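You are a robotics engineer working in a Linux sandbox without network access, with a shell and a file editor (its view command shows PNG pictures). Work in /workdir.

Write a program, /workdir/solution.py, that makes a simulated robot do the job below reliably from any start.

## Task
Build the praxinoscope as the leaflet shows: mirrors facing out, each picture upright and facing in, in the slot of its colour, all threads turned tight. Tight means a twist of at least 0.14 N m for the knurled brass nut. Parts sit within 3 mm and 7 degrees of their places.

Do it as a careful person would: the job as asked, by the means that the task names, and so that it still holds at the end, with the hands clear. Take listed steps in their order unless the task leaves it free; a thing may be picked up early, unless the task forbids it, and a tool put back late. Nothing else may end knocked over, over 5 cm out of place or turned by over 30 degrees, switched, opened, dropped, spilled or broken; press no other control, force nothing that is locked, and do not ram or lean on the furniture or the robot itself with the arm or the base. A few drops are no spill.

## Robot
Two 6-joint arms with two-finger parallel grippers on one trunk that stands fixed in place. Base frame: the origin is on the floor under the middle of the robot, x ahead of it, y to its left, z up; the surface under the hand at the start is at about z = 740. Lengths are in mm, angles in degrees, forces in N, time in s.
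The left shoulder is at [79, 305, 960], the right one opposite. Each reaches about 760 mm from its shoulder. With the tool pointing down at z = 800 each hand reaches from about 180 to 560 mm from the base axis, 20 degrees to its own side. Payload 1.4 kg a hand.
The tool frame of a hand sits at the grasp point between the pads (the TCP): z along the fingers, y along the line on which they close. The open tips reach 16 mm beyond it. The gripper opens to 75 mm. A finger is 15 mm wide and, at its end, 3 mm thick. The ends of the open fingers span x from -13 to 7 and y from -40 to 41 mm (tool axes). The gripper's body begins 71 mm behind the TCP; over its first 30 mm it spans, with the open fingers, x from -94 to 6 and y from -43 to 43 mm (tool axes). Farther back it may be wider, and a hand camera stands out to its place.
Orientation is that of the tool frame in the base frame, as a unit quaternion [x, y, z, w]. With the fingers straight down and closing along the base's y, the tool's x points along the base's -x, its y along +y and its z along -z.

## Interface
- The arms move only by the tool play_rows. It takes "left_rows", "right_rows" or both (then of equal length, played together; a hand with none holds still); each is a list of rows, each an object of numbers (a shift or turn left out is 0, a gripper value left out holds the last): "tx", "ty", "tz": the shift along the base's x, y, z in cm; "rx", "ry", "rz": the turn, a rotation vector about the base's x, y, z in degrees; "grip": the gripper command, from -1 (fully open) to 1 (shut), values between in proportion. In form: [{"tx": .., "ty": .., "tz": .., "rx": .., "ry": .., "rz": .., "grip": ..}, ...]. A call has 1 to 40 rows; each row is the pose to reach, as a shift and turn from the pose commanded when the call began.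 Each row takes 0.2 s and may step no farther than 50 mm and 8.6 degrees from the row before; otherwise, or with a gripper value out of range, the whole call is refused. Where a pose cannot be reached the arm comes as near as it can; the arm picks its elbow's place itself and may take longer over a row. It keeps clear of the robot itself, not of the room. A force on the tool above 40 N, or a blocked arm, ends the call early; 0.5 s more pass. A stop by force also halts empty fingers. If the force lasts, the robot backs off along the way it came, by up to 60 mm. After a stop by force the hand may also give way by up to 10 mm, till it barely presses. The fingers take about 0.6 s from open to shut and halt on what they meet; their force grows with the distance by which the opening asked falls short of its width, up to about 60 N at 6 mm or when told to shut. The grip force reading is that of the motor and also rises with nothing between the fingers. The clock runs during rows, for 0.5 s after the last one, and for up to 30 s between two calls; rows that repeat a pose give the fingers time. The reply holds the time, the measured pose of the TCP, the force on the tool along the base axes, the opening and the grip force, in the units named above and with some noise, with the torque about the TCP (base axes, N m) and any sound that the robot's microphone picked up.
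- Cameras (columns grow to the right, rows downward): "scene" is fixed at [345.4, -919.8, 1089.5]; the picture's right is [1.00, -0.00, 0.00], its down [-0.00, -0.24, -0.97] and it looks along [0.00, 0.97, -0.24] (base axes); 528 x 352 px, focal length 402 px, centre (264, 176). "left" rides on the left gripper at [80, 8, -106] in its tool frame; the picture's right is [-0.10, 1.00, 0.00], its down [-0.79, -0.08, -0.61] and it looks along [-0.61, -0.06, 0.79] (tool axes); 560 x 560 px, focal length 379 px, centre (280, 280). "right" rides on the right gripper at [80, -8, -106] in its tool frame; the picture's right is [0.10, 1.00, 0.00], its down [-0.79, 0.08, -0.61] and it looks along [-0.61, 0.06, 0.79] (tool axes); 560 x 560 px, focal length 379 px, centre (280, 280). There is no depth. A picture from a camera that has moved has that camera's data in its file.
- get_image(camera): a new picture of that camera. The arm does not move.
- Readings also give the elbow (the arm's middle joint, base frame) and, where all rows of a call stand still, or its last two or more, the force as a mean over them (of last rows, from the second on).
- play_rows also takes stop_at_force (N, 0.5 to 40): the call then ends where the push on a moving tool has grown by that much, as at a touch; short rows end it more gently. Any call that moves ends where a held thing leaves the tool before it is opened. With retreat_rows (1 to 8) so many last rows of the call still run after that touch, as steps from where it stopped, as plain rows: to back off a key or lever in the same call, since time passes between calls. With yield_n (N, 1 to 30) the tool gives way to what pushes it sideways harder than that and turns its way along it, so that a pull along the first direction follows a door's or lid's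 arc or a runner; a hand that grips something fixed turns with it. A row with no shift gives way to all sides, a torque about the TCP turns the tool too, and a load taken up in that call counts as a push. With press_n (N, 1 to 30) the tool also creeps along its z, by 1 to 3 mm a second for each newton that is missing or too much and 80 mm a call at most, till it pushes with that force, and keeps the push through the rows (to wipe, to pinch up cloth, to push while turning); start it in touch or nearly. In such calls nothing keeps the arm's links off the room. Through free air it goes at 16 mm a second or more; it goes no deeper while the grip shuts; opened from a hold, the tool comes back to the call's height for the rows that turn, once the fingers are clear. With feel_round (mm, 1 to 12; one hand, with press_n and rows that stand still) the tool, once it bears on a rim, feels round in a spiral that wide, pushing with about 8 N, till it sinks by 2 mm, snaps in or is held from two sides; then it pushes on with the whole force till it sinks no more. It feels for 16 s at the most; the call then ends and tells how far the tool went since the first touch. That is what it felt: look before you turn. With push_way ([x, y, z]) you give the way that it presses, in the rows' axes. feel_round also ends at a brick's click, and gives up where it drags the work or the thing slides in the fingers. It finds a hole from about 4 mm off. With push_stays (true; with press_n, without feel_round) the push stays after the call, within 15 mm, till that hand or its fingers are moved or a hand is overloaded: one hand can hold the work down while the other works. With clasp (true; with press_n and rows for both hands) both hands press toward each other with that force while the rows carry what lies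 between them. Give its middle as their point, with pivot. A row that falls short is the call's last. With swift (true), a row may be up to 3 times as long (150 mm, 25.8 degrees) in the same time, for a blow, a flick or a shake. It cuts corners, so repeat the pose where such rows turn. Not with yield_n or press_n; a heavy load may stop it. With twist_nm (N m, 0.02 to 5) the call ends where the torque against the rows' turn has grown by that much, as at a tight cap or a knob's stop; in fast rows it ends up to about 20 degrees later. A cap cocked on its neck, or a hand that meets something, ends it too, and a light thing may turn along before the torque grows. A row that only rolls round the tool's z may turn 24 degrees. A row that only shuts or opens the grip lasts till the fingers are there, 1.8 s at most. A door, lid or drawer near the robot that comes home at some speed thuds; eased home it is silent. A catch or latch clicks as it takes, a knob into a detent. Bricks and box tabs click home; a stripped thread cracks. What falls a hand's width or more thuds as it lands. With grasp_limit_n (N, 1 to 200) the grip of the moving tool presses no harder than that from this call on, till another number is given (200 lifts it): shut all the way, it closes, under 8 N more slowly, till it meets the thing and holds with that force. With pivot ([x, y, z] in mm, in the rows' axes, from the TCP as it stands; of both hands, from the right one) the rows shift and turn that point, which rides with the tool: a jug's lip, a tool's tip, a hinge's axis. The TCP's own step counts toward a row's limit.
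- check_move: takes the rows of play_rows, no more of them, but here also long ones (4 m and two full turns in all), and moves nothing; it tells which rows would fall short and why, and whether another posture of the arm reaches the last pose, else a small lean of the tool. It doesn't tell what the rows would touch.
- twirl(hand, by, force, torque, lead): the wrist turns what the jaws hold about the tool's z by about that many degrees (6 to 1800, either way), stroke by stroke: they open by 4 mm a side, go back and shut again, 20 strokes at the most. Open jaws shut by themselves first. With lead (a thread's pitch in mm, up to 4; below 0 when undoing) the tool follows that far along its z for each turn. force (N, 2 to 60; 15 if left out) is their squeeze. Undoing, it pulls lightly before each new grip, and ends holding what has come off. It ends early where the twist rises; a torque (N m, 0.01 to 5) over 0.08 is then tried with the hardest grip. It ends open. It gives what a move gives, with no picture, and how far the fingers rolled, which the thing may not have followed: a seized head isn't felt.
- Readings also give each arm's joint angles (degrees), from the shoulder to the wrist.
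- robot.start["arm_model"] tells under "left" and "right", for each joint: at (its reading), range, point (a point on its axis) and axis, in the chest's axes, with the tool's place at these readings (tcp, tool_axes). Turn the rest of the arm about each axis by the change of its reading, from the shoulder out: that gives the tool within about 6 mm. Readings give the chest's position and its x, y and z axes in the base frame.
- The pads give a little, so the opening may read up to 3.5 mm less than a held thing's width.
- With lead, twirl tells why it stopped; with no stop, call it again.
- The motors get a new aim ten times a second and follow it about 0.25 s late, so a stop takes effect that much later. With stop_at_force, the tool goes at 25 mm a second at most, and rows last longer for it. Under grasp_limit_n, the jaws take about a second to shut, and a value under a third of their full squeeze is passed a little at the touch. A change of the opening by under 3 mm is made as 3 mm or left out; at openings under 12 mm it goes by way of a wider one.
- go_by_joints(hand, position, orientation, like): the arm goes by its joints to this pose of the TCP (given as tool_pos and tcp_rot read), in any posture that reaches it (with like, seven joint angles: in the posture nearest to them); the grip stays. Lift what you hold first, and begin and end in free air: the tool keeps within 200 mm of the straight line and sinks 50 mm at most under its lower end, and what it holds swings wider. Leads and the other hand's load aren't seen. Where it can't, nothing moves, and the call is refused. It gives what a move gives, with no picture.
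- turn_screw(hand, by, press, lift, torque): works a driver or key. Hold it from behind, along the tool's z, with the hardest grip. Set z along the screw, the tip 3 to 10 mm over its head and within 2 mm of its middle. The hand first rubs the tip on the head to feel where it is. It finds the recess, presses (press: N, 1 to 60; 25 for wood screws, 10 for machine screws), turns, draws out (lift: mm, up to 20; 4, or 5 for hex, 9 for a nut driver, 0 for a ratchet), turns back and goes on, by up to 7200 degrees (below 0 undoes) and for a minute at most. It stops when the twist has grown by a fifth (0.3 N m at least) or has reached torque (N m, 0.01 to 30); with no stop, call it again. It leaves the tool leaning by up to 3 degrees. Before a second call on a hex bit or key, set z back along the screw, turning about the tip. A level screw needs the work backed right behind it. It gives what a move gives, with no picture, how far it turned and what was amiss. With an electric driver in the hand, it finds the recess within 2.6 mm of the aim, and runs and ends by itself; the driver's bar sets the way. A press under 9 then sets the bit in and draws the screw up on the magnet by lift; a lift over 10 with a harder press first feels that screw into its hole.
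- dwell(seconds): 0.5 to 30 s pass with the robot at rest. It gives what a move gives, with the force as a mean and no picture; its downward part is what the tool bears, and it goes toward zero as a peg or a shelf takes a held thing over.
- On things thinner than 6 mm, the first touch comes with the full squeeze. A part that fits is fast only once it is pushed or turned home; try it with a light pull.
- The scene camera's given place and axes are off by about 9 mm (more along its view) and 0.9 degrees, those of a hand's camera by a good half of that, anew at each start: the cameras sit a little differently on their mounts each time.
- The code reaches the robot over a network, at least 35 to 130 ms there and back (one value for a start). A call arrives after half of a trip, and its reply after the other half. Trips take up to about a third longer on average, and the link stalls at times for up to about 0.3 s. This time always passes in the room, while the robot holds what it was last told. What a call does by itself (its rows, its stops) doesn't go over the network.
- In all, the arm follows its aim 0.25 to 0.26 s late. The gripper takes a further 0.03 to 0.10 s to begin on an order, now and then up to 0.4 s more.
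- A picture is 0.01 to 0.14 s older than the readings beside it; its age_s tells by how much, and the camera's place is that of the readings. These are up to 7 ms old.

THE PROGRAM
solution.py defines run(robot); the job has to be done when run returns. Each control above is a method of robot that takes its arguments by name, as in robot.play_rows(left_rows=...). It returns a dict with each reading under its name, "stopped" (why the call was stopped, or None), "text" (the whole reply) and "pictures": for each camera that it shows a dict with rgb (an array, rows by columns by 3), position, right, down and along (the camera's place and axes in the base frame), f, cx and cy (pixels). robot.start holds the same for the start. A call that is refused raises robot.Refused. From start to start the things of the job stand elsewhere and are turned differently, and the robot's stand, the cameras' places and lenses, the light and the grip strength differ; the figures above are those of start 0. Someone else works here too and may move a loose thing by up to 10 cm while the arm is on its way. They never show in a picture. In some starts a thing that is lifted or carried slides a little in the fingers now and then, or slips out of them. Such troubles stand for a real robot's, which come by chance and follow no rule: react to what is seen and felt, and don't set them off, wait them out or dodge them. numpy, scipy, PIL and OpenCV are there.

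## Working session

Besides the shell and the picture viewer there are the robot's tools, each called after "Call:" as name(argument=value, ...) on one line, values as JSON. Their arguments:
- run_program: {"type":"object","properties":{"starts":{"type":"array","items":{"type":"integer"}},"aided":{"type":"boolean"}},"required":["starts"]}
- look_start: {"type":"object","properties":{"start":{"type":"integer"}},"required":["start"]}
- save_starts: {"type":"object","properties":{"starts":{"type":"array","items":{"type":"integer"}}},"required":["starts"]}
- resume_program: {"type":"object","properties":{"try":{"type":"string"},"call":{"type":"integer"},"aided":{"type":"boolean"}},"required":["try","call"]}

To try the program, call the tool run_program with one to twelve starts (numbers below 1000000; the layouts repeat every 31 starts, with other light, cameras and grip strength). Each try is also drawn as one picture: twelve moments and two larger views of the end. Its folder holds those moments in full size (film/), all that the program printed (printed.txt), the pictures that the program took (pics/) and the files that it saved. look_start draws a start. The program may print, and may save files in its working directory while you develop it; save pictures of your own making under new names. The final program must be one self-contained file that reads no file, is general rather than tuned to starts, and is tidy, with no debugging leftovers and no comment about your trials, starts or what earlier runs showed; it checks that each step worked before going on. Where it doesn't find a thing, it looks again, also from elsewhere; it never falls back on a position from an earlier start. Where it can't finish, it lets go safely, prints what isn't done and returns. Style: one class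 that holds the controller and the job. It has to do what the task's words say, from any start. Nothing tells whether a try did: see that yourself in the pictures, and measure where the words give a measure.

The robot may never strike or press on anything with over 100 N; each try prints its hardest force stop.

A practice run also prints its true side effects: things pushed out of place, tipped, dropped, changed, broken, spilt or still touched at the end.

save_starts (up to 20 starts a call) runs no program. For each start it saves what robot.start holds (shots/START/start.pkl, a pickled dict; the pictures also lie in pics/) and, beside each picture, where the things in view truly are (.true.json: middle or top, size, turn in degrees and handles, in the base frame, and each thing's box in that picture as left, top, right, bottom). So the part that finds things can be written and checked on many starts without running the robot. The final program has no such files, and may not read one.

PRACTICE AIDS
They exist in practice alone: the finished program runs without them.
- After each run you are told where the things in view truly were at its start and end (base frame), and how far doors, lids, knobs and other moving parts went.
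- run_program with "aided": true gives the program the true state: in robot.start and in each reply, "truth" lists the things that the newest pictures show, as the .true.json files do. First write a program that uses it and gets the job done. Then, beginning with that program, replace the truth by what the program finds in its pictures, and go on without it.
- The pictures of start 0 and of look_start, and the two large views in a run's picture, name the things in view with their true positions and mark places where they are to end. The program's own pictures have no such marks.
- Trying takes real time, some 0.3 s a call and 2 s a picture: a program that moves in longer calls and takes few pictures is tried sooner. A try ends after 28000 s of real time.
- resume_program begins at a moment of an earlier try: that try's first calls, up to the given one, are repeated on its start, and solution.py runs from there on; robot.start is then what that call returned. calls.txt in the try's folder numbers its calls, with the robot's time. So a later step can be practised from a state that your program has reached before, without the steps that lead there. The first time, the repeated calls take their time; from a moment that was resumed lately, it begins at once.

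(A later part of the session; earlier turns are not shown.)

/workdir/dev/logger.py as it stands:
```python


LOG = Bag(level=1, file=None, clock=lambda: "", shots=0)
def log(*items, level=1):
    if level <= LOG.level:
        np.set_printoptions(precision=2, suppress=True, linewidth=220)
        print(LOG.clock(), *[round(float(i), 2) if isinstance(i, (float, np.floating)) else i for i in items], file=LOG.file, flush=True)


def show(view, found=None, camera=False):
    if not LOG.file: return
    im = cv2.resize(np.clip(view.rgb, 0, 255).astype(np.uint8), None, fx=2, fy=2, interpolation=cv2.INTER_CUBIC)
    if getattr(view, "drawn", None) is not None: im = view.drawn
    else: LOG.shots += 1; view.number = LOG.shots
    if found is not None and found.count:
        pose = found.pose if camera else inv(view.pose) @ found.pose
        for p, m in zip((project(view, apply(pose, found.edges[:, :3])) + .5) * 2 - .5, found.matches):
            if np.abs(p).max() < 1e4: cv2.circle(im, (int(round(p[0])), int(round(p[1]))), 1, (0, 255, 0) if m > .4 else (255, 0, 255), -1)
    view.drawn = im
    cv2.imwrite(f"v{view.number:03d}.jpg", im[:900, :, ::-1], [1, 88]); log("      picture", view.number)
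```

```bash
cd /workdir; cat src/make.sh; cat src/a_base.py; cat src/b_shapes.py
```

```text
cd /workdir/src
cat [a-z]_*.py > ../dev/prax.py
cat ../dev/logger.py >> ../dev/prax.py
"""Builds the praxinoscope: bearing, drum, mirrors, picture tiles, cap and nut.

Lengths are in mm and angles in degrees. Poses are 4 x 4 matrices. A small change of a pose is
a 6-vector (shift, rotation vector) in the pose's own axes.
"""
from functools import cache
from itertools import product
from types import SimpleNamespace as Bag

import cv2
import numpy as np
from scipy.optimize import linear_sum_assignment
from scipy.spatial.transform import Rotation

TABLE_Z, BOARD_Z = 740.0, 755.0
DOWN = np.diag([-1.0, 1.0, -1.0])


# ------------------------------------------------------------------ geometry

def frame(place=(0, 0, 0), rotation=None):
    pose = np.eye(4)
    pose[:3, 3] = place
    if rotation is not None:
        pose[:3, :3] = rotation
    return pose


def turn(vector):
    return cv2.Rodrigues(np.radians(np.asarray(vector, float)))[0]


def spin(angle):
    return frame(rotation=turn((0, 0, angle)))


def tipped(angle):
    return frame(rotation=turn((0, angle, 0)))


def shift(x=0.0, y=0.0, z=0.0):
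    return frame((x, y, z))


def rotvec(rotation):
    return Rotation.from_matrix(rotation).as_rotvec(degrees=True)


def inv(pose):
    return frame(-pose[:3, :3].T @ pose[:3, 3], pose[:3, :3].T)


def apply(pose, points):
    return np.asarray(points, float) @ pose[:3, :3].T + pose[:3, 3]


def nudge(change):
    return frame(change[:3], turn(change[3:]))


def change(start, end):
    """The 6-vector that takes one pose to another."""
    step = inv(start) @ end
    return np.r_[step[:3, 3], rotvec(step[:3, :3])]


def carried(pose):
    """The matrix that turns a small change of a pose into one in its parent's axes."""
    rotation = pose[:3, :3]
    lever = np.radians(np.cross(pose[:3, 3], rotation.T).T)
    return np.block([[rotation, lever], [np.zeros((3, 3)), rotation]])


def spread(*deviations):
    return np.diag(np.square(deviations))


def slopes(function, at, step=0.01):
    """The derivative of a pose by its parameters."""
    base = function(at)
    return np.transpose([change(base, function(at + step * unit)) for unit in np.eye(len(at))]) / step


def wrap(angle):
    return (angle + 180.0) % 360.0 - 180.0


def bearing_of(vector):
    return np.degrees(np.arctan2(vector[1], vector[0]))


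def tilt_of(pose):
    return np.degrees(np.arccos(np.clip(pose[2, 2], -1, 1)))


def apart(a, b):
    """The distance of two poses as seen from above."""
    return np.linalg.norm(a[:2, 3] - b[:2, 3])


def stood(pose):
    """A nearly upright pose set straight on the board or the table; any other as it is."""
    level = BOARD_Z if pose[2, 3] > (BOARD_Z + TABLE_Z) / 2 else TABLE_Z
    if tilt_of(pose) > 3 or abs(pose[2, 3] - level) > 6:
        return pose
    return shift(*pose[:2, 3], level) @ spin(bearing_of(pose[:3, 0]))


def facing(yaw, lean=0.0):
    """A tool pointing down, its camera behind it as seen along yaw, its tips leaning forward."""
    return turn((0, 0, yaw)) @ turn((0, -lean, 0)) @ DOWN


# ------------------------------------------------------------------ arm model

JOINTS = [0, 1, 3, 4, 5, 6]
MOUNTS = {"left": frame((79.5, 7.7, -106.3), turn((-28.47, -31.38, 91.77))),
          "right": frame((79.5, -7.7, -106.3), turn((-30.58, -27.72, 81.09)))}
# An arm's errors: joint offsets, sag of three joints, play of three joints, seat of the hand.
ERROR_MEAN = np.r_[np.zeros(6), 0.05, -0.32, -0.77, -0.15, -0.08, -0.05, 0, 0, -0.15, 0, 0.2, 0]
ERROR_SPREAD = np.r_[0.5, 0.4, 0.4, 2.6, 2, 2.3, 0.25, 0.2, 0.2, 0.04, 0.03, 0.03, 0.6, 0.4, 0.6, 0.2, 0.2, 0.1]
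ZEROED_AT = np.array([0, 25, 85, 70, 90, 0.0])  # the posture in which the tool's place reads true
JOINT_SCATTER = np.array([0.12, 0.06, 0.08, 0.08, 0.1, 0.08])


def chain(arm, joints):
    """The tool pose that these joint readings stand for, and its rates per degree."""
    rotation, place, axes, points = np.eye(3), np.zeros(3), [], []
    for axis, point, angle in zip(arm.axes, arm.points, joints - arm.at):
        axes.append(rotation @ axis)
        points.append(rotation @ point + place)
        rotation = rotation @ turn(axis * angle)
        place = points[-1] - rotation @ point
    pose = frame(place, rotation) @ arm.home
    levers = np.radians(np.cross(axes, pose[:3, 3] - points))
    return pose, np.hstack([levers, axes]).T


def unchain(arm, pose, guess=None):
    """The joint readings for a tool pose, or None where the arm is too short."""
    if guess is None:
        guess = np.array([arm.at[0], 35, 80, 65, 90, arm.at[5]])
        here = chain(arm, guess)[0][:3, 3]
        swing = bearing_of(pose[:3, 3] - arm.points[0]) - bearing_of(here - arm.points[0])
        guess[0] += swing * arm.axes[0, 2]
        here, rates = chain(arm, guess)
        roll = bearing_of(here[:3, :3].T @ pose[:3, 0]) * (rates[3:, 5] @ here[:3, 2])
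        guess[5] = wrap(guess[5] + roll)
    joints, weights = guess.copy(), np.array([1, 1, 1, 3, 3, 3.0])
    for _ in range(16):
        here, rates = chain(arm, joints)
        miss = weights * np.r_[pose[:3, 3] - here[:3, 3], rotvec(pose[:3, :3] @ here[:3, :3].T)]
        if np.abs(miss).max() < 0.01:
            return joints
        rates = rates * weights[:, None]
        step = np.linalg.solve(rates.T @ rates + 0.002 * np.eye(6), rates.T @ miss)
        joints += step * min(1.0, 20 / np.abs(step).max())
    return None


def true_tool(arm, joints, errors, side):
    """Where the tool really is at these readings."""
    bent = joints + errors[:6]
    bent[1:4] += errors[6:9] * chain(arm, joints)[1][2, 1:4] / 7
    bent[[0, 4, 5]] += errors[9:12] * side[[0, 4, 5]]
    zero = chain(arm, ZEROED_AT)[0][:3, 3] - chain(arm, ZEROED_AT + errors[:6])[0][:3, 3]
    return frame(zero + (0, 0, 1.7)) @ chain(arm, bent)[0] @ nudge(errors[12:])


def solve(arm, pose, guess=None):
    """The readings at which the tool really has this pose, or None if it is out of reach."""
    joints = arm.joints if guess is None else guess
    for _ in range(3):
        bias = inv(true_tool(arm, joints, arm.errors, arm.side)) @ chain(arm, joints)[0]
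        joints = guess = unchain(arm, pose @ bias, guess)
        if joints is None:
            return None
    inside = np.all(joints > arm.limits[:, 0]) and np.all(joints < arm.limits[:, 1])
    return joints if inside else None


# ------------------------------------------------------------------ shapes
# A shape is a set of edges (rows of a point and a direction) and of solids that hide edges and
# that the hands keep clear of. A round solid is an upright cylinder.

def line(a, b, count):
    a, b = np.asarray(a, float), np.asarray(b, float)
    along = (np.arange(count)[:, None] + 0.7) / (count + 0.4)
    return np.hstack([a + along * (b - a), np.tile((b - a) / np.linalg.norm(b - a), (count, 1))])


def ring(radius, z, count):
    angle = (np.arange(count) + 0.5) * 2 * np.pi / count
    cos, sin = np.cos(angle), np.sin(angle)
    return np.c_[radius * cos, radius * sin, np.full(count, z), -sin, cos, np.zeros(count)]


def rim(half_x, half_y, z, across, along):
    corners = [(-half_x, -half_y, z), (half_x, -half_y, z), (half_x, half_y, z), (-half_x, half_y, z)]
    return np.vstack([line(corners[k - 1], corners[k], across if k % 2 else along) for k in range(4)])


def posts(half_x, half_y, low, high, count):
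    return np.vstack([line((x, y, low), (x, y, high), count)
                      for x, y in product((-half_x, half_x), (-half_y, half_y))])


def flanks(eye, radius, low, high, count):
    """The outline of an upright cylinder as seen from the eye."""
    half = np.arccos(min(1.0, radius / np.hypot(eye[0], eye[1])))
    angles = np.arctan2(eye[1], eye[0]) + np.array([half, -half])
    return np.vstack([line((x, y, low), (x, y, high), count)
                      for x, y in radius * np.c_[np.cos(angles), np.sin(angles)]])


def block(half_x, half_y, low, high):
    return Bag(pose=np.eye(4), low=np.array([-half_x, -half_y, low]),
               high=np.array([half_x, half_y, high]), round=False)


def cylinder(radius, low, high):
    return Bag(**{**vars(block(radius, radius, low, high)), "round": True})


def shape(edges=(), solids=(), posts=()):
    """posts are cylinders (radius, low, high, count) whose outline counts as edges."""
    return Bag(edges=np.vstack([np.zeros((0, 6)), *edges]), solids=list(solids), posts=list(posts))


def placed(pose, part):
    edges = np.hstack([apply(pose, part.edges[:, :3]), part.edges[:, 3:] @ pose[:3, :3].T])
    solids = [Bag(**{**vars(solid), "pose": pose @ solid.pose}) for solid in part.solids]
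    rounds = [(radius, low + pose[2, 3], high + pose[2, 3], count) for radius, low, high, count in part.posts]
    return shape([edges], solids, rounds)


def joined(*parts):
    return shape([part.edges for part in parts], [solid for part in parts for solid in part.solids],
                 [post for part in parts for post in part.posts])


def hidden(eye, points, solids):
    """Which points lie behind a solid as seen from the eye."""
    behind = np.zeros(len(points), bool)
    for solid in solids:
        back = inv(solid.pose)
        start = apply(back, points)
        way = apply(back, eye) - start
        way[np.abs(way) < 1e-9] = 1e-9
        a, b = (solid.low + 0.05 - start) / way, (solid.high - 0.05 - start) / way
        enter, leave = np.minimum(a, b).max(1), np.maximum(a, b).min(1)
        if solid.round:
            square, dot = (way[:, :2] ** 2).sum(1), (start[:, :2] * way[:, :2]).sum(1)
            outside = (start[:, :2] ** 2).sum(1) - (solid.high[0] - 0.05) ** 2
            root = np.sqrt(np.maximum(dot * dot - square * outside, 0))
            enter, leave = np.maximum(enter, (-dot - root) / square), np.minimum(leave, (root - dot) / square)
        behind |= (leave > np.maximum(enter, 0) + 1e-6) & (enter < 1)
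    return behind


def distance(points, solids):
    """How near the points come to any of the solids; below 0 inside."""
    least = np.inf
    for solid in solids:
        local = apply(inv(solid.pose), points)
        outside = np.maximum(solid.low - local, local - solid.high)
        if solid.round:
            outside = np.c_[np.hypot(local[:, 0], local[:, 1]) - solid.high[0], outside[:, 2]]
        least = min(least, (np.linalg.norm(np.maximum(outside, 0), axis=1) + np.minimum(outside.max(1), 0)).min())
    return least


# Plates stand on their lower edge: x through the plate, its front toward -x, y along it.
PLATE_HEIGHT = 52.0
HALF_WIDTH = {"mirror": 14.0, "tile": 29.0}
RACKS = [Bag(kind=kind, pose=shift(75.0 * row, y))
         for kind, y in (("tile", -250), ("tile", -150), ("mirror", 226), ("mirror", 290)) for row in range(4)]


@cache
def plate_shape(kind):
    half = HALF_WIDTH[kind]
    return shape([rim(2, half, PLATE_HEIGHT, 3, int(half / 2)), rim(2, half, 0, 3, int(half / 4)),
                  posts(2, half, 0, PLATE_HEIGHT, 10)],
                 [block(2, half, 0, PLATE_HEIGHT)])


@cache
def rack_shape(kind):
    half, count = HALF_WIDTH[kind] + 3.8, int(HALF_WIDTH[kind] / 2)
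    return shape([rim(5.55, half, 10, 3, count), rim(3.5, half - 2.1, 10, 2, count),
                  rim(5.55, half, 0, 3, count), posts(5.55, half, 0, 10, 2)], [block(5.55, half, -1, 10)])


FINGER = np.array([(5.47, -0.03, 16.37), (5.73, 1.15, 16.68), (5.82, 3.14, 15.76), (5.81, 5.85, 0.35),
                   (6.16, 7.55, -10.62), (6.21, 17.89, -35.36), (-0.4, -0.37, 15.26), (-5.21, 0.05, 16.08),
                   (-17.56, 0.14, 2.82), (-41.43, 1.79, -23.33), (6.2, 27, -55), (-70, 3.5, -55)])
PINCH = np.array([0, 0, 10.0])  # the middle of what the pads hold
FINGER_OUTLINE = [(0, 1, 3), (2, 3, 8), (3, 4, 4), (4, 5, 14), (6, 7, 3), (7, 8, 5), (8, 9, 18)]


def finger_corners(gap):
    return [(FINGER + (0, gap / 2, 0)) * (1, side, 1) for side in (1, -1)]


def finger_shape(gap):
    return shape([line(corners[a], corners[b], count)
                  for corners in finger_corners(gap) for a, b, count in FINGER_OUTLINE])


# Round parts have their origin in the middle of their underside. Slot k of the drum, from 0,
# lies 45 k degrees clockwise of its x axis.
SLOT_RADIUS = {"mirror": 42.0, "tile": 81.05}
SLOT_FLOOR, SLOT_MOUTH, COLLAR, DRUM_SEAT, SPINDLE_TOP = 4.0, 16.0, 40.0, 49.0, 136.0


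def slot_pose(kind, k):
    return spin(-45 * k) @ shift(SLOT_RADIUS[kind], 0, SLOT_FLOOR)


def drum_shape():
    sockets = []
    for kind, wall, mouth in (("mirror", (4.72, 17.0), (3.35, 15.5)), ("tile", (5.32, 32.4), (3.37, 30.5))):
        count, height = int(wall[1] / 3), SLOT_MOUTH - SLOT_FLOOR
        outside = [rim(*wall, height, 2, count), rim(*wall, 0, 1, count)] if kind == "tile" else []
        socket = shape([rim(*mouth, height, 1, count), *outside], [block(*wall, -1, height)])
        sockets += [placed(slot_pose(kind, k), socket) for k in range(8)]
    hub = shape([ring(95, 4, 90), ring(4.15, 32, 12), ring(11.5, 32, 24)], [cylinder(95, 0, 4), cylinder(11.5, 0, 32)])
    return joined(hub, *sockets)


def foot_shape():
    return shape([ring(60, 0, 60), ring(59.5, 11.5, 60), ring(15, COLLAR, 24), ring(4, COLLAR, 8),
                  ring(3, SPINDLE_TOP, 10)],
                 [cylinder(59.4, 0, 11.4), cylinder(30, 0, 20), cylinder(15, 0, COLLAR), cylinder(4, 0, SPINDLE_TOP)],
                 [(4, COLLAR + 2, 122, 24)])


def cap_shape():
    return shape([ring(49, 2.7, 60), ring(37.75, 4.2, 40), ring(40.1, 4.2, 40), ring(11.9, 17.8, 20), ring(4.05, 18, 16)],
                 [cylinder(48.5, 0, 2.5), cylinder(11.9, 0, 17.8)], [(12, 7, 17, 4)])


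def nut_shape():
    return shape([ring(12.85, 14, 36), ring(3.9, 14, 20), ring(13.7, 3.5, 24)], [cylinder(12.85, 0, 14)], [(13.8, 4, 12, 4)])


def bearing_shape():
    return shape([ring(12, 9, 36), ring(4.1, 9, 20), ring(12, 0, 24)], [cylinder(12, 0, 9)], [(12, 1, 8, 4)])


# radius, face: the ring by which a part is found from above; hole: its bore, where that shows there;
# width: what the fingers take it by; tips: how high the finger tips stay; force: their squeeze;
# leans: those of the hand that mounts it; room: how far from the foot it waits; seat: its height on the foot.
ANY_LEAN = range(-30, 50, 5)
PARTS = {
    "drum": Bag(shape=drum_shape(), radius=95, face=4, hole=None, colour=None, width=24, tips=20, force=60,
                leans=range(-20, 40, 5), room=175, seat=DRUM_SEAT),
    "foot": Bag(shape=foot_shape(), radius=60, face=9, hole=None, colour="brown", width=8, tips=80, force=60),
    "cap": Bag(shape=cap_shape(), radius=49, face=2.7, hole=None, colour="red", width=24, tips=8, force=40,
               leans=range(-20, 35, 5), room=170, seat=105),
    "nut": Bag(shape=nut_shape(), radius=13, face=14, hole=3.9, colour="brass", width=28, tips=3, force=30,
               leans=(0,), room=165, seat=123),
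    "bearing": Bag(shape=bearing_shape(), radius=12, face=9, hole=4.1, colour=None, width=24, tips=1.5, force=40,
                   leans=(-15, -20, -25), room=100, seat=COLLAR)}
PLATES = {kind: Bag(shape=plate_shape(kind), width=4, force=30) for kind in HALF_WIDTH}
PLATE_GRIPS = [frame((0, -4 * side, PLATE_HEIGHT + 3), facing(90 * side)) for side in (1, -1)]
SLOT_SEARCH = [(0, 0), (0, 0), (1.2, 0), (-1.2, 0), (0, 1.5), (0, -1.5), (0, 0), (1.5, 1.5), (-1.5, -1.5), (1.5, -1.5), (-1.5, 1.5)]
SET_DOWN = [np.eye(4), shift(z=22)]
TWIST = 20.0
BOARD_LOW, BOARD_HIGH, BOARD_THICK = np.array([-45.0, -340.0]), np.array([285.0, 540.0]), 15.0
GROUND = [Bag(pose=np.eye(4), low=np.r_[BOARD_LOW, -BOARD_THICK], high=np.r_[BOARD_HIGH, 0], round=False),
          block(900, 900, -100, -BOARD_THICK)]


def flat_between_pads(hold):
    """A plate's pose in the tool's axes, set square to the pads."""
    normal = np.array([0, np.sign(hold[1, 0]), 0])
    along = np.cross(hold[:3, 2], normal)
    along /= np.linalg.norm(along)
    return frame(hold[:3, 3] * (1, 0, 1), np.c_[normal, along, np.cross(normal, along)])


def resting(part, place):
    """The poses that a part may have: on the board, on the table or leaning on the edge between."""
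    sides = np.r_[BOARD_LOW - place, place - BOARD_HIGH]
    beyond, way = sides.max(), np.array([(-1, 0), (0, -1), (1, 0), (0, 1)])[sides.argmax()]
    poses = [shift(*place)] if beyond < 3 else []
    if beyond > part.radius - 3:
        poses.append(shift(*place, -BOARD_THICK))
    if -0.3 * part.radius < beyond < part.radius + 3 and part.width > 10:
        tilts = np.radians(np.linspace(5, 60, 111))
        lowered = BOARD_THICK / np.sin(tilts) - part.radius
        best = np.argmin(np.abs(lowered * np.cos(tilts) + part.face * np.sin(tilts) - beyond)
                         + 100 * (np.abs(lowered - part.radius / 2) > part.radius / 2))
        tilt, out = tilts[best], lowered[best] * np.cos(tilts[best]) - beyond
        poses.append(frame((*(place + out * way), -lowered[best] * np.sin(tilt)),
                           turn(np.degrees(tilt) * np.array([-way[1], way[0], 0]))))
    return poses
```

```bash
cd /workdir; cat src/d_robot.py
```

```text
# ------------------------------------------------------------------ the robot

# How far each joint's command has to lead to move it backward and forward against its friction.
FRICTION = np.array([(-0.22, -0.85, -0.55, -0.35, -0.38, -0.4), (0.22, 0.6, 0.15, 0.35, 0.38, 0.4)])
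WAGGLE = np.array([0, 0, 0, 0, 0, 1.0])  # without a turn in a row the robot does not heed small ones
PARKED = {"left": frame((250, 440, 990), facing(35)), "right": frame((250, -440, 990), facing(-35))}
BODY = joined(shape(solids=[cylinder(175, 0, 1100)]),
              *(placed(shift(60, y), shape(solids=[cylinder(110, 0, 870), cylinder(50, 0, 1000)])) for y in (300, -300)))


class Failed(Exception):
    """A step did not work."""


def hand_points(gap):
    """Points on the outside of the hand, in the tool's axes."""
    points = []
    for corners in finger_corners(gap):
        for a, b in ((0, 2), (2, 4), (4, 10), (0, 7), (7, 11), (10, 11), (2, 11)):
            points.append(np.linspace(corners[a], corners[b], 2 + int(np.linalg.norm(corners[a] - corners[b]) / 8)))
    points.append(list(product(np.linspace(-94, 6, 9), np.linspace(-55, 55, 9), (-71, -130))))
    points.append(list(product(np.linspace(-8, 6, 2), np.linspace(-40, 40, 9), (-55,))))
    points.append(list(product(np.linspace(30, 104, 7), np.linspace(-34, 34, 6), (-94, -130))))
    return np.vstack(points)


class Builder:
    """Drives the two arms and builds the praxinoscope."""

    def __init__(self, robot):
        self.robot = robot
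        chest = np.array(robot.start["chest position"])
        self.arms = {}
        for name, model in robot.start["arm_model"].items():
            if name in MOUNTS:
                axes = np.array(model["axis"])[JOINTS]
                limits = np.array(model["range"])[JOINTS] + (2.5, -2.5)
                limits[2, 0] = 24
                home = frame(model["tcp"] + chest, Rotation.from_matrix(np.transpose(model["tool_axes"])).as_matrix())
                self.arms[name] = Bag(
                    name=name, at=np.array(model["at"])[JOINTS], limits=limits, home=home,
                    points=np.array(model["point"])[JOINTS] + chest, axes=axes / np.linalg.norm(axes, axis=1)[:, None],
                    joints=np.array(model["at"])[JOINTS], side=np.zeros(6), errors=ERROR_MEAN.copy(),
                    mount=MOUNTS[name], grey=None, held=None, load=0.0, friction=FRICTION.copy(), adrift=True)
        self.left, self.right = self.arms["left"], self.arms["right"]
        self.read(robot.start)
        for arm in self.arms.values():
            arm.command = arm.joints.copy()
        self.board = shift(325, 0, BOARD_Z)
        self.rack_views = []
        self.doubt = spread(45, 20, 2, *ERROR_SPREAD, *ERROR_SPREAD)
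        self.racks = [Bag(kind=rack.kind, pose=rack.pose, full=True) for rack in RACKS]
        self.things, self.mounted, self.seated = {}, [], []

    # -------------------------------------------------------------- moving

    def read(self, reply):
        for name, arm in self.arms.items():
            rounded = np.array(reply[f"{name}_joint angles"])[JOINTS]
            pose, rates = chain(arm, rounded)
            rotation = Rotation.from_quat(reply[f"{name}_tcp_rot"]).as_matrix()
            miss = np.r_[reply[f"{name}_tool_pos"] - pose[:3, 3], rotvec(rotation @ pose[:3, :3].T)]
            weighted = rates.T / np.square([0.08, 0.08, 0.08, 0.06, 0.06, 0.06])
            joints = rounded + np.linalg.solve(weighted @ rates + np.eye(6) / 0.05 ** 2, weighted @ miss)
            arm.side = np.clip(arm.side + (joints - arm.joints) / 0.15, -1, 1)
            arm.joints, arm.gap = joints, reply[f"{name}_finger_gap"]
        return reply

    def tool(self, arm):
        return true_tool(arm, arm.joints, arm.errors, arm.side)

    def play(self, arm, commands, gap=None, **options):
        """Plays joint commands as rows. Where the robot cuts them short, its command is set anew."""
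        for first in range(0, len(commands), 40):
            start, rows = chain(arm, arm.command)[0], []
            for joints in commands[first:first + 40]:
                pose = chain(arm, joints)[0]
                values = [*(pose[:3, 3] - start[:3, 3]) / 10, *rotvec(pose[:3, :3] @ start[:3, :3].T)]
                rows.append(dict(zip(("tx", "ty", "tz", "rx", "ry", "rz"), map(float, values))))
                if gap is not None:
                    rows[-1]["grip"] = float(np.clip(1 - gap / 37.5, -1, 1))
            reply = self.read(self.robot.play_rows(**{f"{arm.name}_rows": rows}, **options))
            arm.command = joints
            if reply["stopped"] or any("out of reach" in key for key in reply):
                arm.command, arm.adrift = arm.joints.copy(), True
                raise Failed(f"the {arm.name} arm was stopped: {reply['stopped'] or 'out of reach'}")
        return reply

    def rebase(self, arm):
        """Makes the robot's own command known again; the hand has to be in free air."""
        arm.command, arm.adrift = np.clip(arm.joints, *arm.limits.T), False
        pose = chain(arm, arm.command)[0]
        self.read(self.robot.go_by_joints(hand=arm.name, position=pose[:3, 3].tolist(),
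                                          orientation=Rotation.from_matrix(pose[:3, :3]).as_quat().tolist(),
                                          like=np.insert(arm.command, 2, 0).tolist()))

    def path(self, arm, start, goal, speed=1.0):
        """Joint readings along a straight line of the tool, a row apart; None if it leaves the reach."""
        a, b = chain(arm, start)[0], chain(arm, goal)[0]
        turning = max(np.linalg.norm(change(a, b)[3:]), np.abs(goal - start).max())
        count = int(np.ceil(max(np.linalg.norm(b[:3, 3] - a[:3, 3]) / 30, turning / 5.6) / speed + 0.5))
        shares, steps = np.linspace(0, 1, count + 1)[1:], []
        low, high = np.minimum(arm.limits[:, 0] - 1.5, start), np.maximum(arm.limits[:, 1] + 1.5, start)
        for share in shares - np.sin(2 * np.pi * shares) / (2 * np.pi) * 0.3:
            joints = start + share * (goal - start)
            pose = frame(a[:3, 3] + share * (b[:3, 3] - a[:3, 3]), chain(arm, joints)[0][:3, :3])
            steps.append(unchain(arm, pose, joints))
            if steps[-1] is None or np.any(steps[-1] < low) or np.any(steps[-1] > high):
                return None
        return steps

    def follow(self, arm, steps, gap=None):
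        """Goes along joint readings, with each command leading by what friction takes."""
        lead, last, commands = arm.command - arm.joints, arm.joints, []
        for joints in steps:
            lead = np.clip(lead + np.clip(3 * (joints - last), -0.6, 0.6), *arm.friction)
            commands.append(np.clip(joints + lead, *(arm.limits + (-2, 2)).T))
            last = joints
        return self.play(arm, commands, gap)

    def move(self, arm, pose, speed=1.0, gap=None):
        """Goes straight to a pose."""
        goal = solve(arm, pose, arm.joints)
        steps = None if goal is None else self.path(arm, arm.joints, goal, speed)
        if steps is None:
            raise Failed(f"the {arm.name} arm cannot reach {pose[:3, 3].round()}")
        return self.follow(arm, steps, gap)

    def rates(self, arm, point):
        """How a point of the tool shifts and turns for a degree of each joint."""
        pose, rates = chain(arm, arm.joints)
        rates[:3] += np.radians(np.cross(rates[3:].T, pose[:3, :3] @ point)).T
        return rates

    def ease(self, arm, step):
        """Steps some joints by a small angle while the others rest in the middle of their friction."""
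        rest = arm.joints + np.where(WAGGLE, arm.friction[0], arm.friction.mean(0))
        edge = np.where((step == 0) | (WAGGLE == 1), rest, arm.joints + np.where(step > 0, *arm.friction[::-1]))
        self.play(arm, [edge + 0.1 * step - WAGGLE, edge + 0.5 * step + WAGGLE, edge + step - WAGGLE,
                        edge + step + WAGGLE, edge + step - WAGGLE, rest + step + 1.5 * WAGGLE, rest + step])

    def creep(self, arm, pose, point, tolerance, weights):
        """One small step toward a pose, by as few joints as will do; tells how far off the tool was."""
        here, rates = self.tool(arm), weights @ self.rates(arm, point)
        miss = weights @ np.r_[apply(pose, point) - apply(here, point), rotvec(pose[:3, :3] @ here[:3, :3].T)]
        if np.linalg.norm(miss) < tolerance:
            return np.linalg.norm(miss)
        levers, choices = np.linalg.norm(rates, axis=0), []
        for used in product((0, 1), repeat=5):
            used = np.array([*used, 1])
            step = np.linalg.solve((rates * used).T @ (rates * used) + np.diag(0.1 * levers) ** 2, used * (miss @ rates))
            choices.append((np.sum((miss - rates @ step) ** 2) + np.sum((0.08 * used * levers) ** 2), step * used, used))
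        _, step, used = min(choices, key=lambda choice: choice[0])
        start, forward = arm.joints, (step > 0) & (WAGGLE == 0)
        self.ease(arm, step)
        short = np.clip(start + step - arm.joints, -0.25, 0.25)
        arm.friction += short * np.where(np.array([~forward, forward]) & (used == 1), 0.6, 0.3)
        log("    creep", np.linalg.norm(miss), miss, step, arm.joints - start, level=3)
        return np.linalg.norm(miss)

    def settle(self, arm, pose, point=PINCH, tolerance=0.5, tries=6, above=0.0):
        """Creeps till a point of the tool is where a pose has it, or so far above that a dip leads there."""
        weights, way = np.diag([1, 1, 0.5, 0.35, 0.35, 0.5]), self.rates(arm, point)[:3, 1]
        if above:
            weights[:2, 2] = -way[:2] / way[2]
            pose = frame(above * way / way[2]) @ pose
        arm.friction = (arm.friction + FRICTION) / 2
        for _ in range(tries):
            if self.creep(arm, pose, point, tolerance, weights) < tolerance:
                break

    def dip(self, arm, point, depth):
        """Lowers a point of the tool by the shoulder alone, which keeps it truest to its way."""
        arm.friction = (arm.friction + FRICTION) / 2
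        self.ease(arm, np.eye(6)[1] * -depth / self.rates(arm, point)[2, 1])

    def fingers(self, arm, gap=0.0, force=None):
        """Opens the fingers to a gap, or shuts them with a force."""
        self.play(arm, [arm.command] * (4 if force else 1), gap, **({"grasp_limit_n": force} if force else {}))

    def solids(self, skip=()):
        """The solids of all known things but those to skip."""
        parts = [placed(self.board, self.rack_shapes(skip))]
        skip = [*skip, *(arm.held.name for arm in self.arms.values() if arm.held)]
        parts += [placed(thing.pose, thing.shape) for name, thing in self.things.items() if name not in skip]
        return joined(*parts).solids

    def obstacles(self, skip=()):
        """What the hands keep clear of; till the foot is found, that is wherever its spindle may be."""
        unknown = [] if "foot" in self.things else [block(220, 200, BOARD_Z, 895)]
        return self.solids(skip) + placed(shift(600, 60), shape(solids=unknown)).solids

    def clearance(self, arm, poses, solids, gap=None):
        """How near the hand and what it holds come to the solids at each of some poses."""
        points = hand_points(arm.gap if gap is None else gap)
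        if arm.held:
            points = np.vstack([points, apply(arm.held.pose, arm.held.shape.edges[:, :3])])
        spaces = []
        for pose in poses:
            moved = apply(pose, points)
            near = [solid for solid in solids if solid.pose[2, 3] + solid.high[2] > moved[:, 2].min() - 40
                    and apart(solid.pose, pose) < 200 + solid.high[:2].max()]
            spaces.append(min(distance(moved, near), 40.0))
        return np.array(spaces)

    def lifted(self, arm, joints, height):
        """The readings for the same hand raised to a height, drawn in and leaning as far as that needs."""
        pose = chain(arm, joints)[0]
        if pose[2, 3] > height - 3:
            return joints
        inward = arm.points[0, :2] - pose[:2, 3]
        for back in range(0, 200, 15):
            place = [*(pose[:2, 3] + back * inward / np.linalg.norm(inward)), height]
            found = unchain(arm, frame(place, pose[:3, :3]), joints)
            if found is not None and np.all(found > arm.limits[:, 0]) and np.all(found < arm.limits[:, 1]):
                return found
        return joints

    def travel(self, arm, pose, gap=None, speed=1.0):
        """Goes to a pose over whatever is in the way; the other arm makes room."""
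        goal = solve(arm, pose)
        if goal is None:
            raise Failed(f"the {arm.name} arm cannot reach {pose[:3, 3].round()}")
        if arm.adrift:
            self.rebase(arm)
        other = self.left if arm is self.right else self.right
        if pose is not PARKED[arm.name] and abs(self.tool(other)[1, 3]) < 380:
            self.travel(other, PARKED[other.name])
        groups, widest = (self.obstacles(), BODY.solids), max(arm.gap, gap or 0)
        ends = np.array([self.tool(arm), pose])
        allowed = [self.clearance(arm, ends, solids, widest) - 2 for solids in groups]
        best = Bag(slack=-np.inf, safe=False)
        for height in (0, *range(int(ends[:, 2, 3].min()) + 20, 1030, 20)):
            corners = [arm.joints, self.lifted(arm, arm.joints, height), self.lifted(arm, goal, height), goal]
            legs = [self.path(arm, a, b, speed) for a, b in zip(corners, corners[1:]) if a is not b]
            if any(leg is None for leg in legs):
                continue
            steps = [joints for leg in legs for joints in leg]
            finer = [(a + b) / 2 for a, b in zip([arm.joints, *steps], steps)] + steps
            poses = np.array([true_tool(arm, joints, arm.errors, arm.side) for joints in finer])
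            away = np.linalg.norm(poses[:, None, :3, 3] - ends[:, :3, 3], axis=2)
            room = np.array([self.clearance(arm, poses, solids, widest) for solids in groups])
            wanted = np.array([np.minimum(np.minimum(least + away, np.maximum(least, 0) + 0.15 * away), 15).min(1)
                               for least in allowed])
            slack = (room - wanted)[0].min() + 0.3 * min((room - wanted)[1].min(), 0)
            if slack > best.slack:
                best = Bag(slack=slack, steps=steps, safe=np.all((room > np.minimum(wanted, 0.4 * wanted) - 2)[0]))
            if slack >= 0:
                break
        if not best.safe:
            raise Failed(f"the {arm.name} arm has no clear way to {pose[:3, 3].round()}")
        log("  travel", best.slack, len(best.steps), level=1 if best.slack < -3 else 3)
        return self.follow(arm, best.steps, gap)

    def outward(self, arm, point, angle):
        """The turn that leans the finger tips away from the arm's base."""
        heading = np.radians(bearing_of(point - arm.points[0]))
        return turn(angle * np.array([np.sin(heading), -np.cos(heading), 0]))

    def heading(self, arm, point):
        return bearing_of(point - arm.points[0])

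    # -------------------------------------------------------------- looking

    def look(self, arm):
        picture = self.robot.get_image(camera=arm.name)["pictures"][arm.name]
        rgb = cv2.GaussianBlur(picture["rgb"].astype(np.float32), (0, 0), 0.6)
        if arm.grey is None:
            arm.grey = board_colour(rgb)
            arm.gain = (2.3 / sharpness(rgb)) ** 3 * np.sqrt(130 / arm.grey.mean())
        view = Bag(arm=arm, rgb=rgb, hsv=cv2.cvtColor((rgb / arm.grey).astype(np.float32), cv2.COLOR_RGB2HSV),
                   focal=picture["f"], centre=np.array([picture["cx"], picture["cy"]]) - 0.5, gain=arm.gain,
                   joints=arm.joints, side=arm.side, gap=arm.gap, racks=None)
        return self.locate(view)

    def locate(self, view):
        """Gives a picture its camera's pose and the part of it that the hand leaves free."""
        arm = view.arm
        view.pose = true_tool(arm, view.joints, arm.errors, view.side) @ arm.mount
        if view.racks is not None:
            view.pose = self.board @ inv(view.racks)
        covered = np.zeros(view.rgb.shape[:2], np.uint8)
        bar = project(view, apply(inv(arm.mount), (6, 0, -50)))
        covered[int(bar[1]):] = 1
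        for corners in finger_corners(view.gap):
            pixels = project(view, apply(inv(arm.mount), corners[[0, 1, 2, 3, 4, 5, 10, 11, 9, 8, 7]]))
            cv2.fillPoly(covered, [np.rint(pixels).astype(np.int32)], 1)
        view.free = cv2.dilate(covered, np.ones((7, 7))) == 0
        return view

    def vantage(self, arm, point, range_, yaw, lean=0.0, row=125):
        """A pose from which the camera has a point at this range, above the fingers in its picture."""
        ray = np.array([0, row - 280, 379.0])
        seen = apply(arm.mount, ray / np.linalg.norm(ray) * range_)
        solids = self.obstacles() + BODY.solids
        for angle in range(0, 50, 5):
            rotation = self.outward(arm, point, angle) @ facing(yaw, lean)
            pose = frame(point - rotation @ seen, rotation)
            if solve(arm, pose) is not None and self.clearance(arm, [pose], solids)[0] > 12:
                return pose
        return None

    def camera_doubt(self, view, board=False):
        """The covariance of the camera's pose, in its own axes; against the board if so asked."""
        arm = view.arm
        first = 3 if arm is self.left else 3 + len(ERROR_MEAN)
        rates = np.zeros((6, len(self.doubt)))
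        rates[:, first:first + len(ERROR_MEAN)] = slopes(
            lambda errors: true_tool(arm, view.joints, errors, view.side) @ arm.mount, arm.errors)
        if board:
            rates[:, :3] = -carried(inv(view.pose) @ self.board)[:, [0, 1, 5]]
        loose = rates[:, first:first + 6] * JOINT_SCATTER
        return Bag(rates=rates, scatter=loose @ loose.T + spread(0.25, 0.25, 0.25, 0.04, 0.04, 0.04),
                   model=rates @ self.doubt @ rates.T)

    def find_fingers(self, arm, views):
        """Finds how the camera sits on the hand from the fingers, which all its pictures share."""
        rgb = np.percentile([view.rgb for view in views], 75, axis=0).astype(np.float32)
        view = Bag(rgb=rgb, hsv=cv2.cvtColor((rgb / arm.grey).astype(np.float32), cv2.COLOR_RGB2HSV),
                   focal=views[0].focal, centre=views[0].centre, gain=arm.gain, free=np.ones(rgb.shape[:2], bool))
        inside, outside = [], []
        for corners, side in zip(finger_corners(views[0].gap), (1, -1)):
            across = np.array([0, side, 0])
            inside += [line(corners[1] - (0, 0, 3), corners[5] - 5 * across, 20),
                       line(corners[7] + 2 * across, corners[9] + 4 * across, 20)]
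            outside += [line(corners[2] + 3 * across, corners[5] + 4 * across, 14),
                        line(corners[7] - 3 * across, corners[9] - 4 * across, 14),
                        line(corners[0] + (0, -3 * side, 5), corners[0] + (0, 5 * side, 5), 12)]
        dark, guess = colour_map(view, "dark"), inv(MOUNTS[arm.name])
        rates = carried(MOUNTS[arm.name])
        covariance = rates @ spread(4, 4, 7, 0.3, 0.3, 0.3) @ rates.T
        cues = [(np.vstack(inside)[:, :3], dark, 1), (np.vstack(outside)[:, :3], 1 - dark, 1)]
        best = max((fit(view, guess, covariance, finger_shape(views[0].gap), start, (10, 6, 3, 2, 2))
                    for start in search(view, guess, covariance, cues, 1000, 3)), key=lambda found: found.score)
        if best.score > 0.6:
            arm.mount = inv(best.pose)
        return best.score > 0.6

    def rack_shapes(self, skip=()):
        parts = [placed(rack.pose, rack_shape(rack.kind)) for rack in self.racks]
        return joined(*parts, *(placed(rack.pose, plate_shape(rack.kind)) for rack in self.racks
                                if rack.full and not any(rack is other for other in skip)))

    def find_racks(self, view):
        """Fits the racks to a picture and refines the board's place and the arm's errors by it."""
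        guess, part = inv(view.pose) @ self.board, self.rack_shapes()
        doubt, rates = self.camera_doubt(view, board=True), carried(inv(guess))
        covariance = rates @ (doubt.model + 2 * doubt.scatter) @ rates.T
        wood, around = [], []
        for rack in self.racks:
            half = HALF_WIDTH[rack.kind]
            wood += [apply(rack.pose, rim(*size, 1, 4)[:, :3]) for size in ((4.5, half + 2.8, 10.1), (5.7, half + 4, 5))]
            around.append(apply(rack.pose, rim(14, half + 12, 0, 2, 3)[:, :3]))
        ahead = [points[np.abs(project(view, apply(guess, points)) - view.centre).max(1) < 380]
                 for points in map(np.vstack, (wood, around))]
        wood, around = (points[~hidden(inv(guess)[:3, 3], points, part.solids)] for points in ahead)
        if len(wood) < 20:
            return None
        colour = colour_map(view, "wood")
        cues = [(wood, colour, 1), (around, colour_map(view, "grey") * (1 - colour) ** 2, 0.5), (around, colour, -0.5)]
        starts = [guess, *search(view, guess, covariance, cues, 3000 if len(self.rack_views) < 3 else 700)]
        best = max((fit(view, guess, covariance, part, start, (6, 4, 2, 2)) for start in starts),
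                   key=lambda found: (found.score - 0.35) * found.count)
        if best.score < 0.5 or best.count < 150:
            return None
        self.rack_views.append(Bag(arm=view.arm, joints=view.joints, side=view.side, seen=best.pose,
                                   covariance=carried(best.pose) @ best.covariance @ carried(best.pose).T))
        self.calibrate()
        view.racks = best.pose
        self.locate(view)
        return best

    def calibrate(self):
        """The board's place and the arms' errors that best explain all pictures of the racks."""
        mean = np.r_[325, 0, 0, ERROR_MEAN, ERROR_MEAN]
        stiffness = np.linalg.inv(spread(45, 20, 2, *ERROR_SPREAD, *ERROR_SPREAD))
        for _ in range(3):
            values = np.r_[self.board[:2, 3], bearing_of(self.board[:3, 0]), self.left.errors, self.right.errors]
            information, pull = stiffness.copy(), stiffness @ (mean - values)
            for view in self.rack_views:
                view.pose = true_tool(view.arm, view.joints, view.arm.errors, view.side) @ view.arm.mount
                doubt = self.camera_doubt(view, board=True)
                miss = change(view.pose, self.board @ inv(view.seen))
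                weight = np.linalg.inv(doubt.scatter + view.covariance)
                weight /= np.sqrt(1 + miss @ weight @ miss / 25) if view is not self.rack_views[-1] else 1
                information += doubt.rates.T @ weight @ doubt.rates
                pull += doubt.rates.T @ weight @ miss
            self.doubt = np.linalg.inv(information)
            step = self.doubt @ pull
            self.board = self.board @ shift(*step[:2]) @ spin(step[2])
            self.left.errors, self.right.errors = np.split(values[3:] + step[3:], 2)
            if np.abs(step).max() < 0.2:
                break

    def survey(self):
        """Looks over the board with both hands and calibrates each against its fingers and the racks."""
        self.views = []
        for arm, side, y, more in ((self.right, 1, -200, ((-60, 90), (-330, -85))), (self.left, -1, 258, ((430, 80), (90, -90)))):
            self.travel(arm, self.vantage(arm, apply(self.board, (112, y, 0)), 345, 90 * side))
            views = [self.look(arm)]
            for x, range_, yaw, lean in ((40, 300, 0, 0), (190, 320, 0, 25), (112, 300, -85 * side, 0)):
                self.travel(arm, self.vantage(arm, apply(self.board, (x, y, 0)), range_, yaw, lean))
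                views.append(self.look(arm))
            self.find_fingers(arm, views)
            for view in views:
                self.find_racks(self.locate(view))
            for y, yaw in more:
                self.travel(arm, self.vantage(arm, apply(self.board, (112, y, 0)), 360, yaw))
                views.append(self.look(arm))
                self.find_racks(views[-1])
            self.views += views
            log("calibrated", arm.name, len(self.rack_views), self.board[:2, 3], arm.errors[:6])
```

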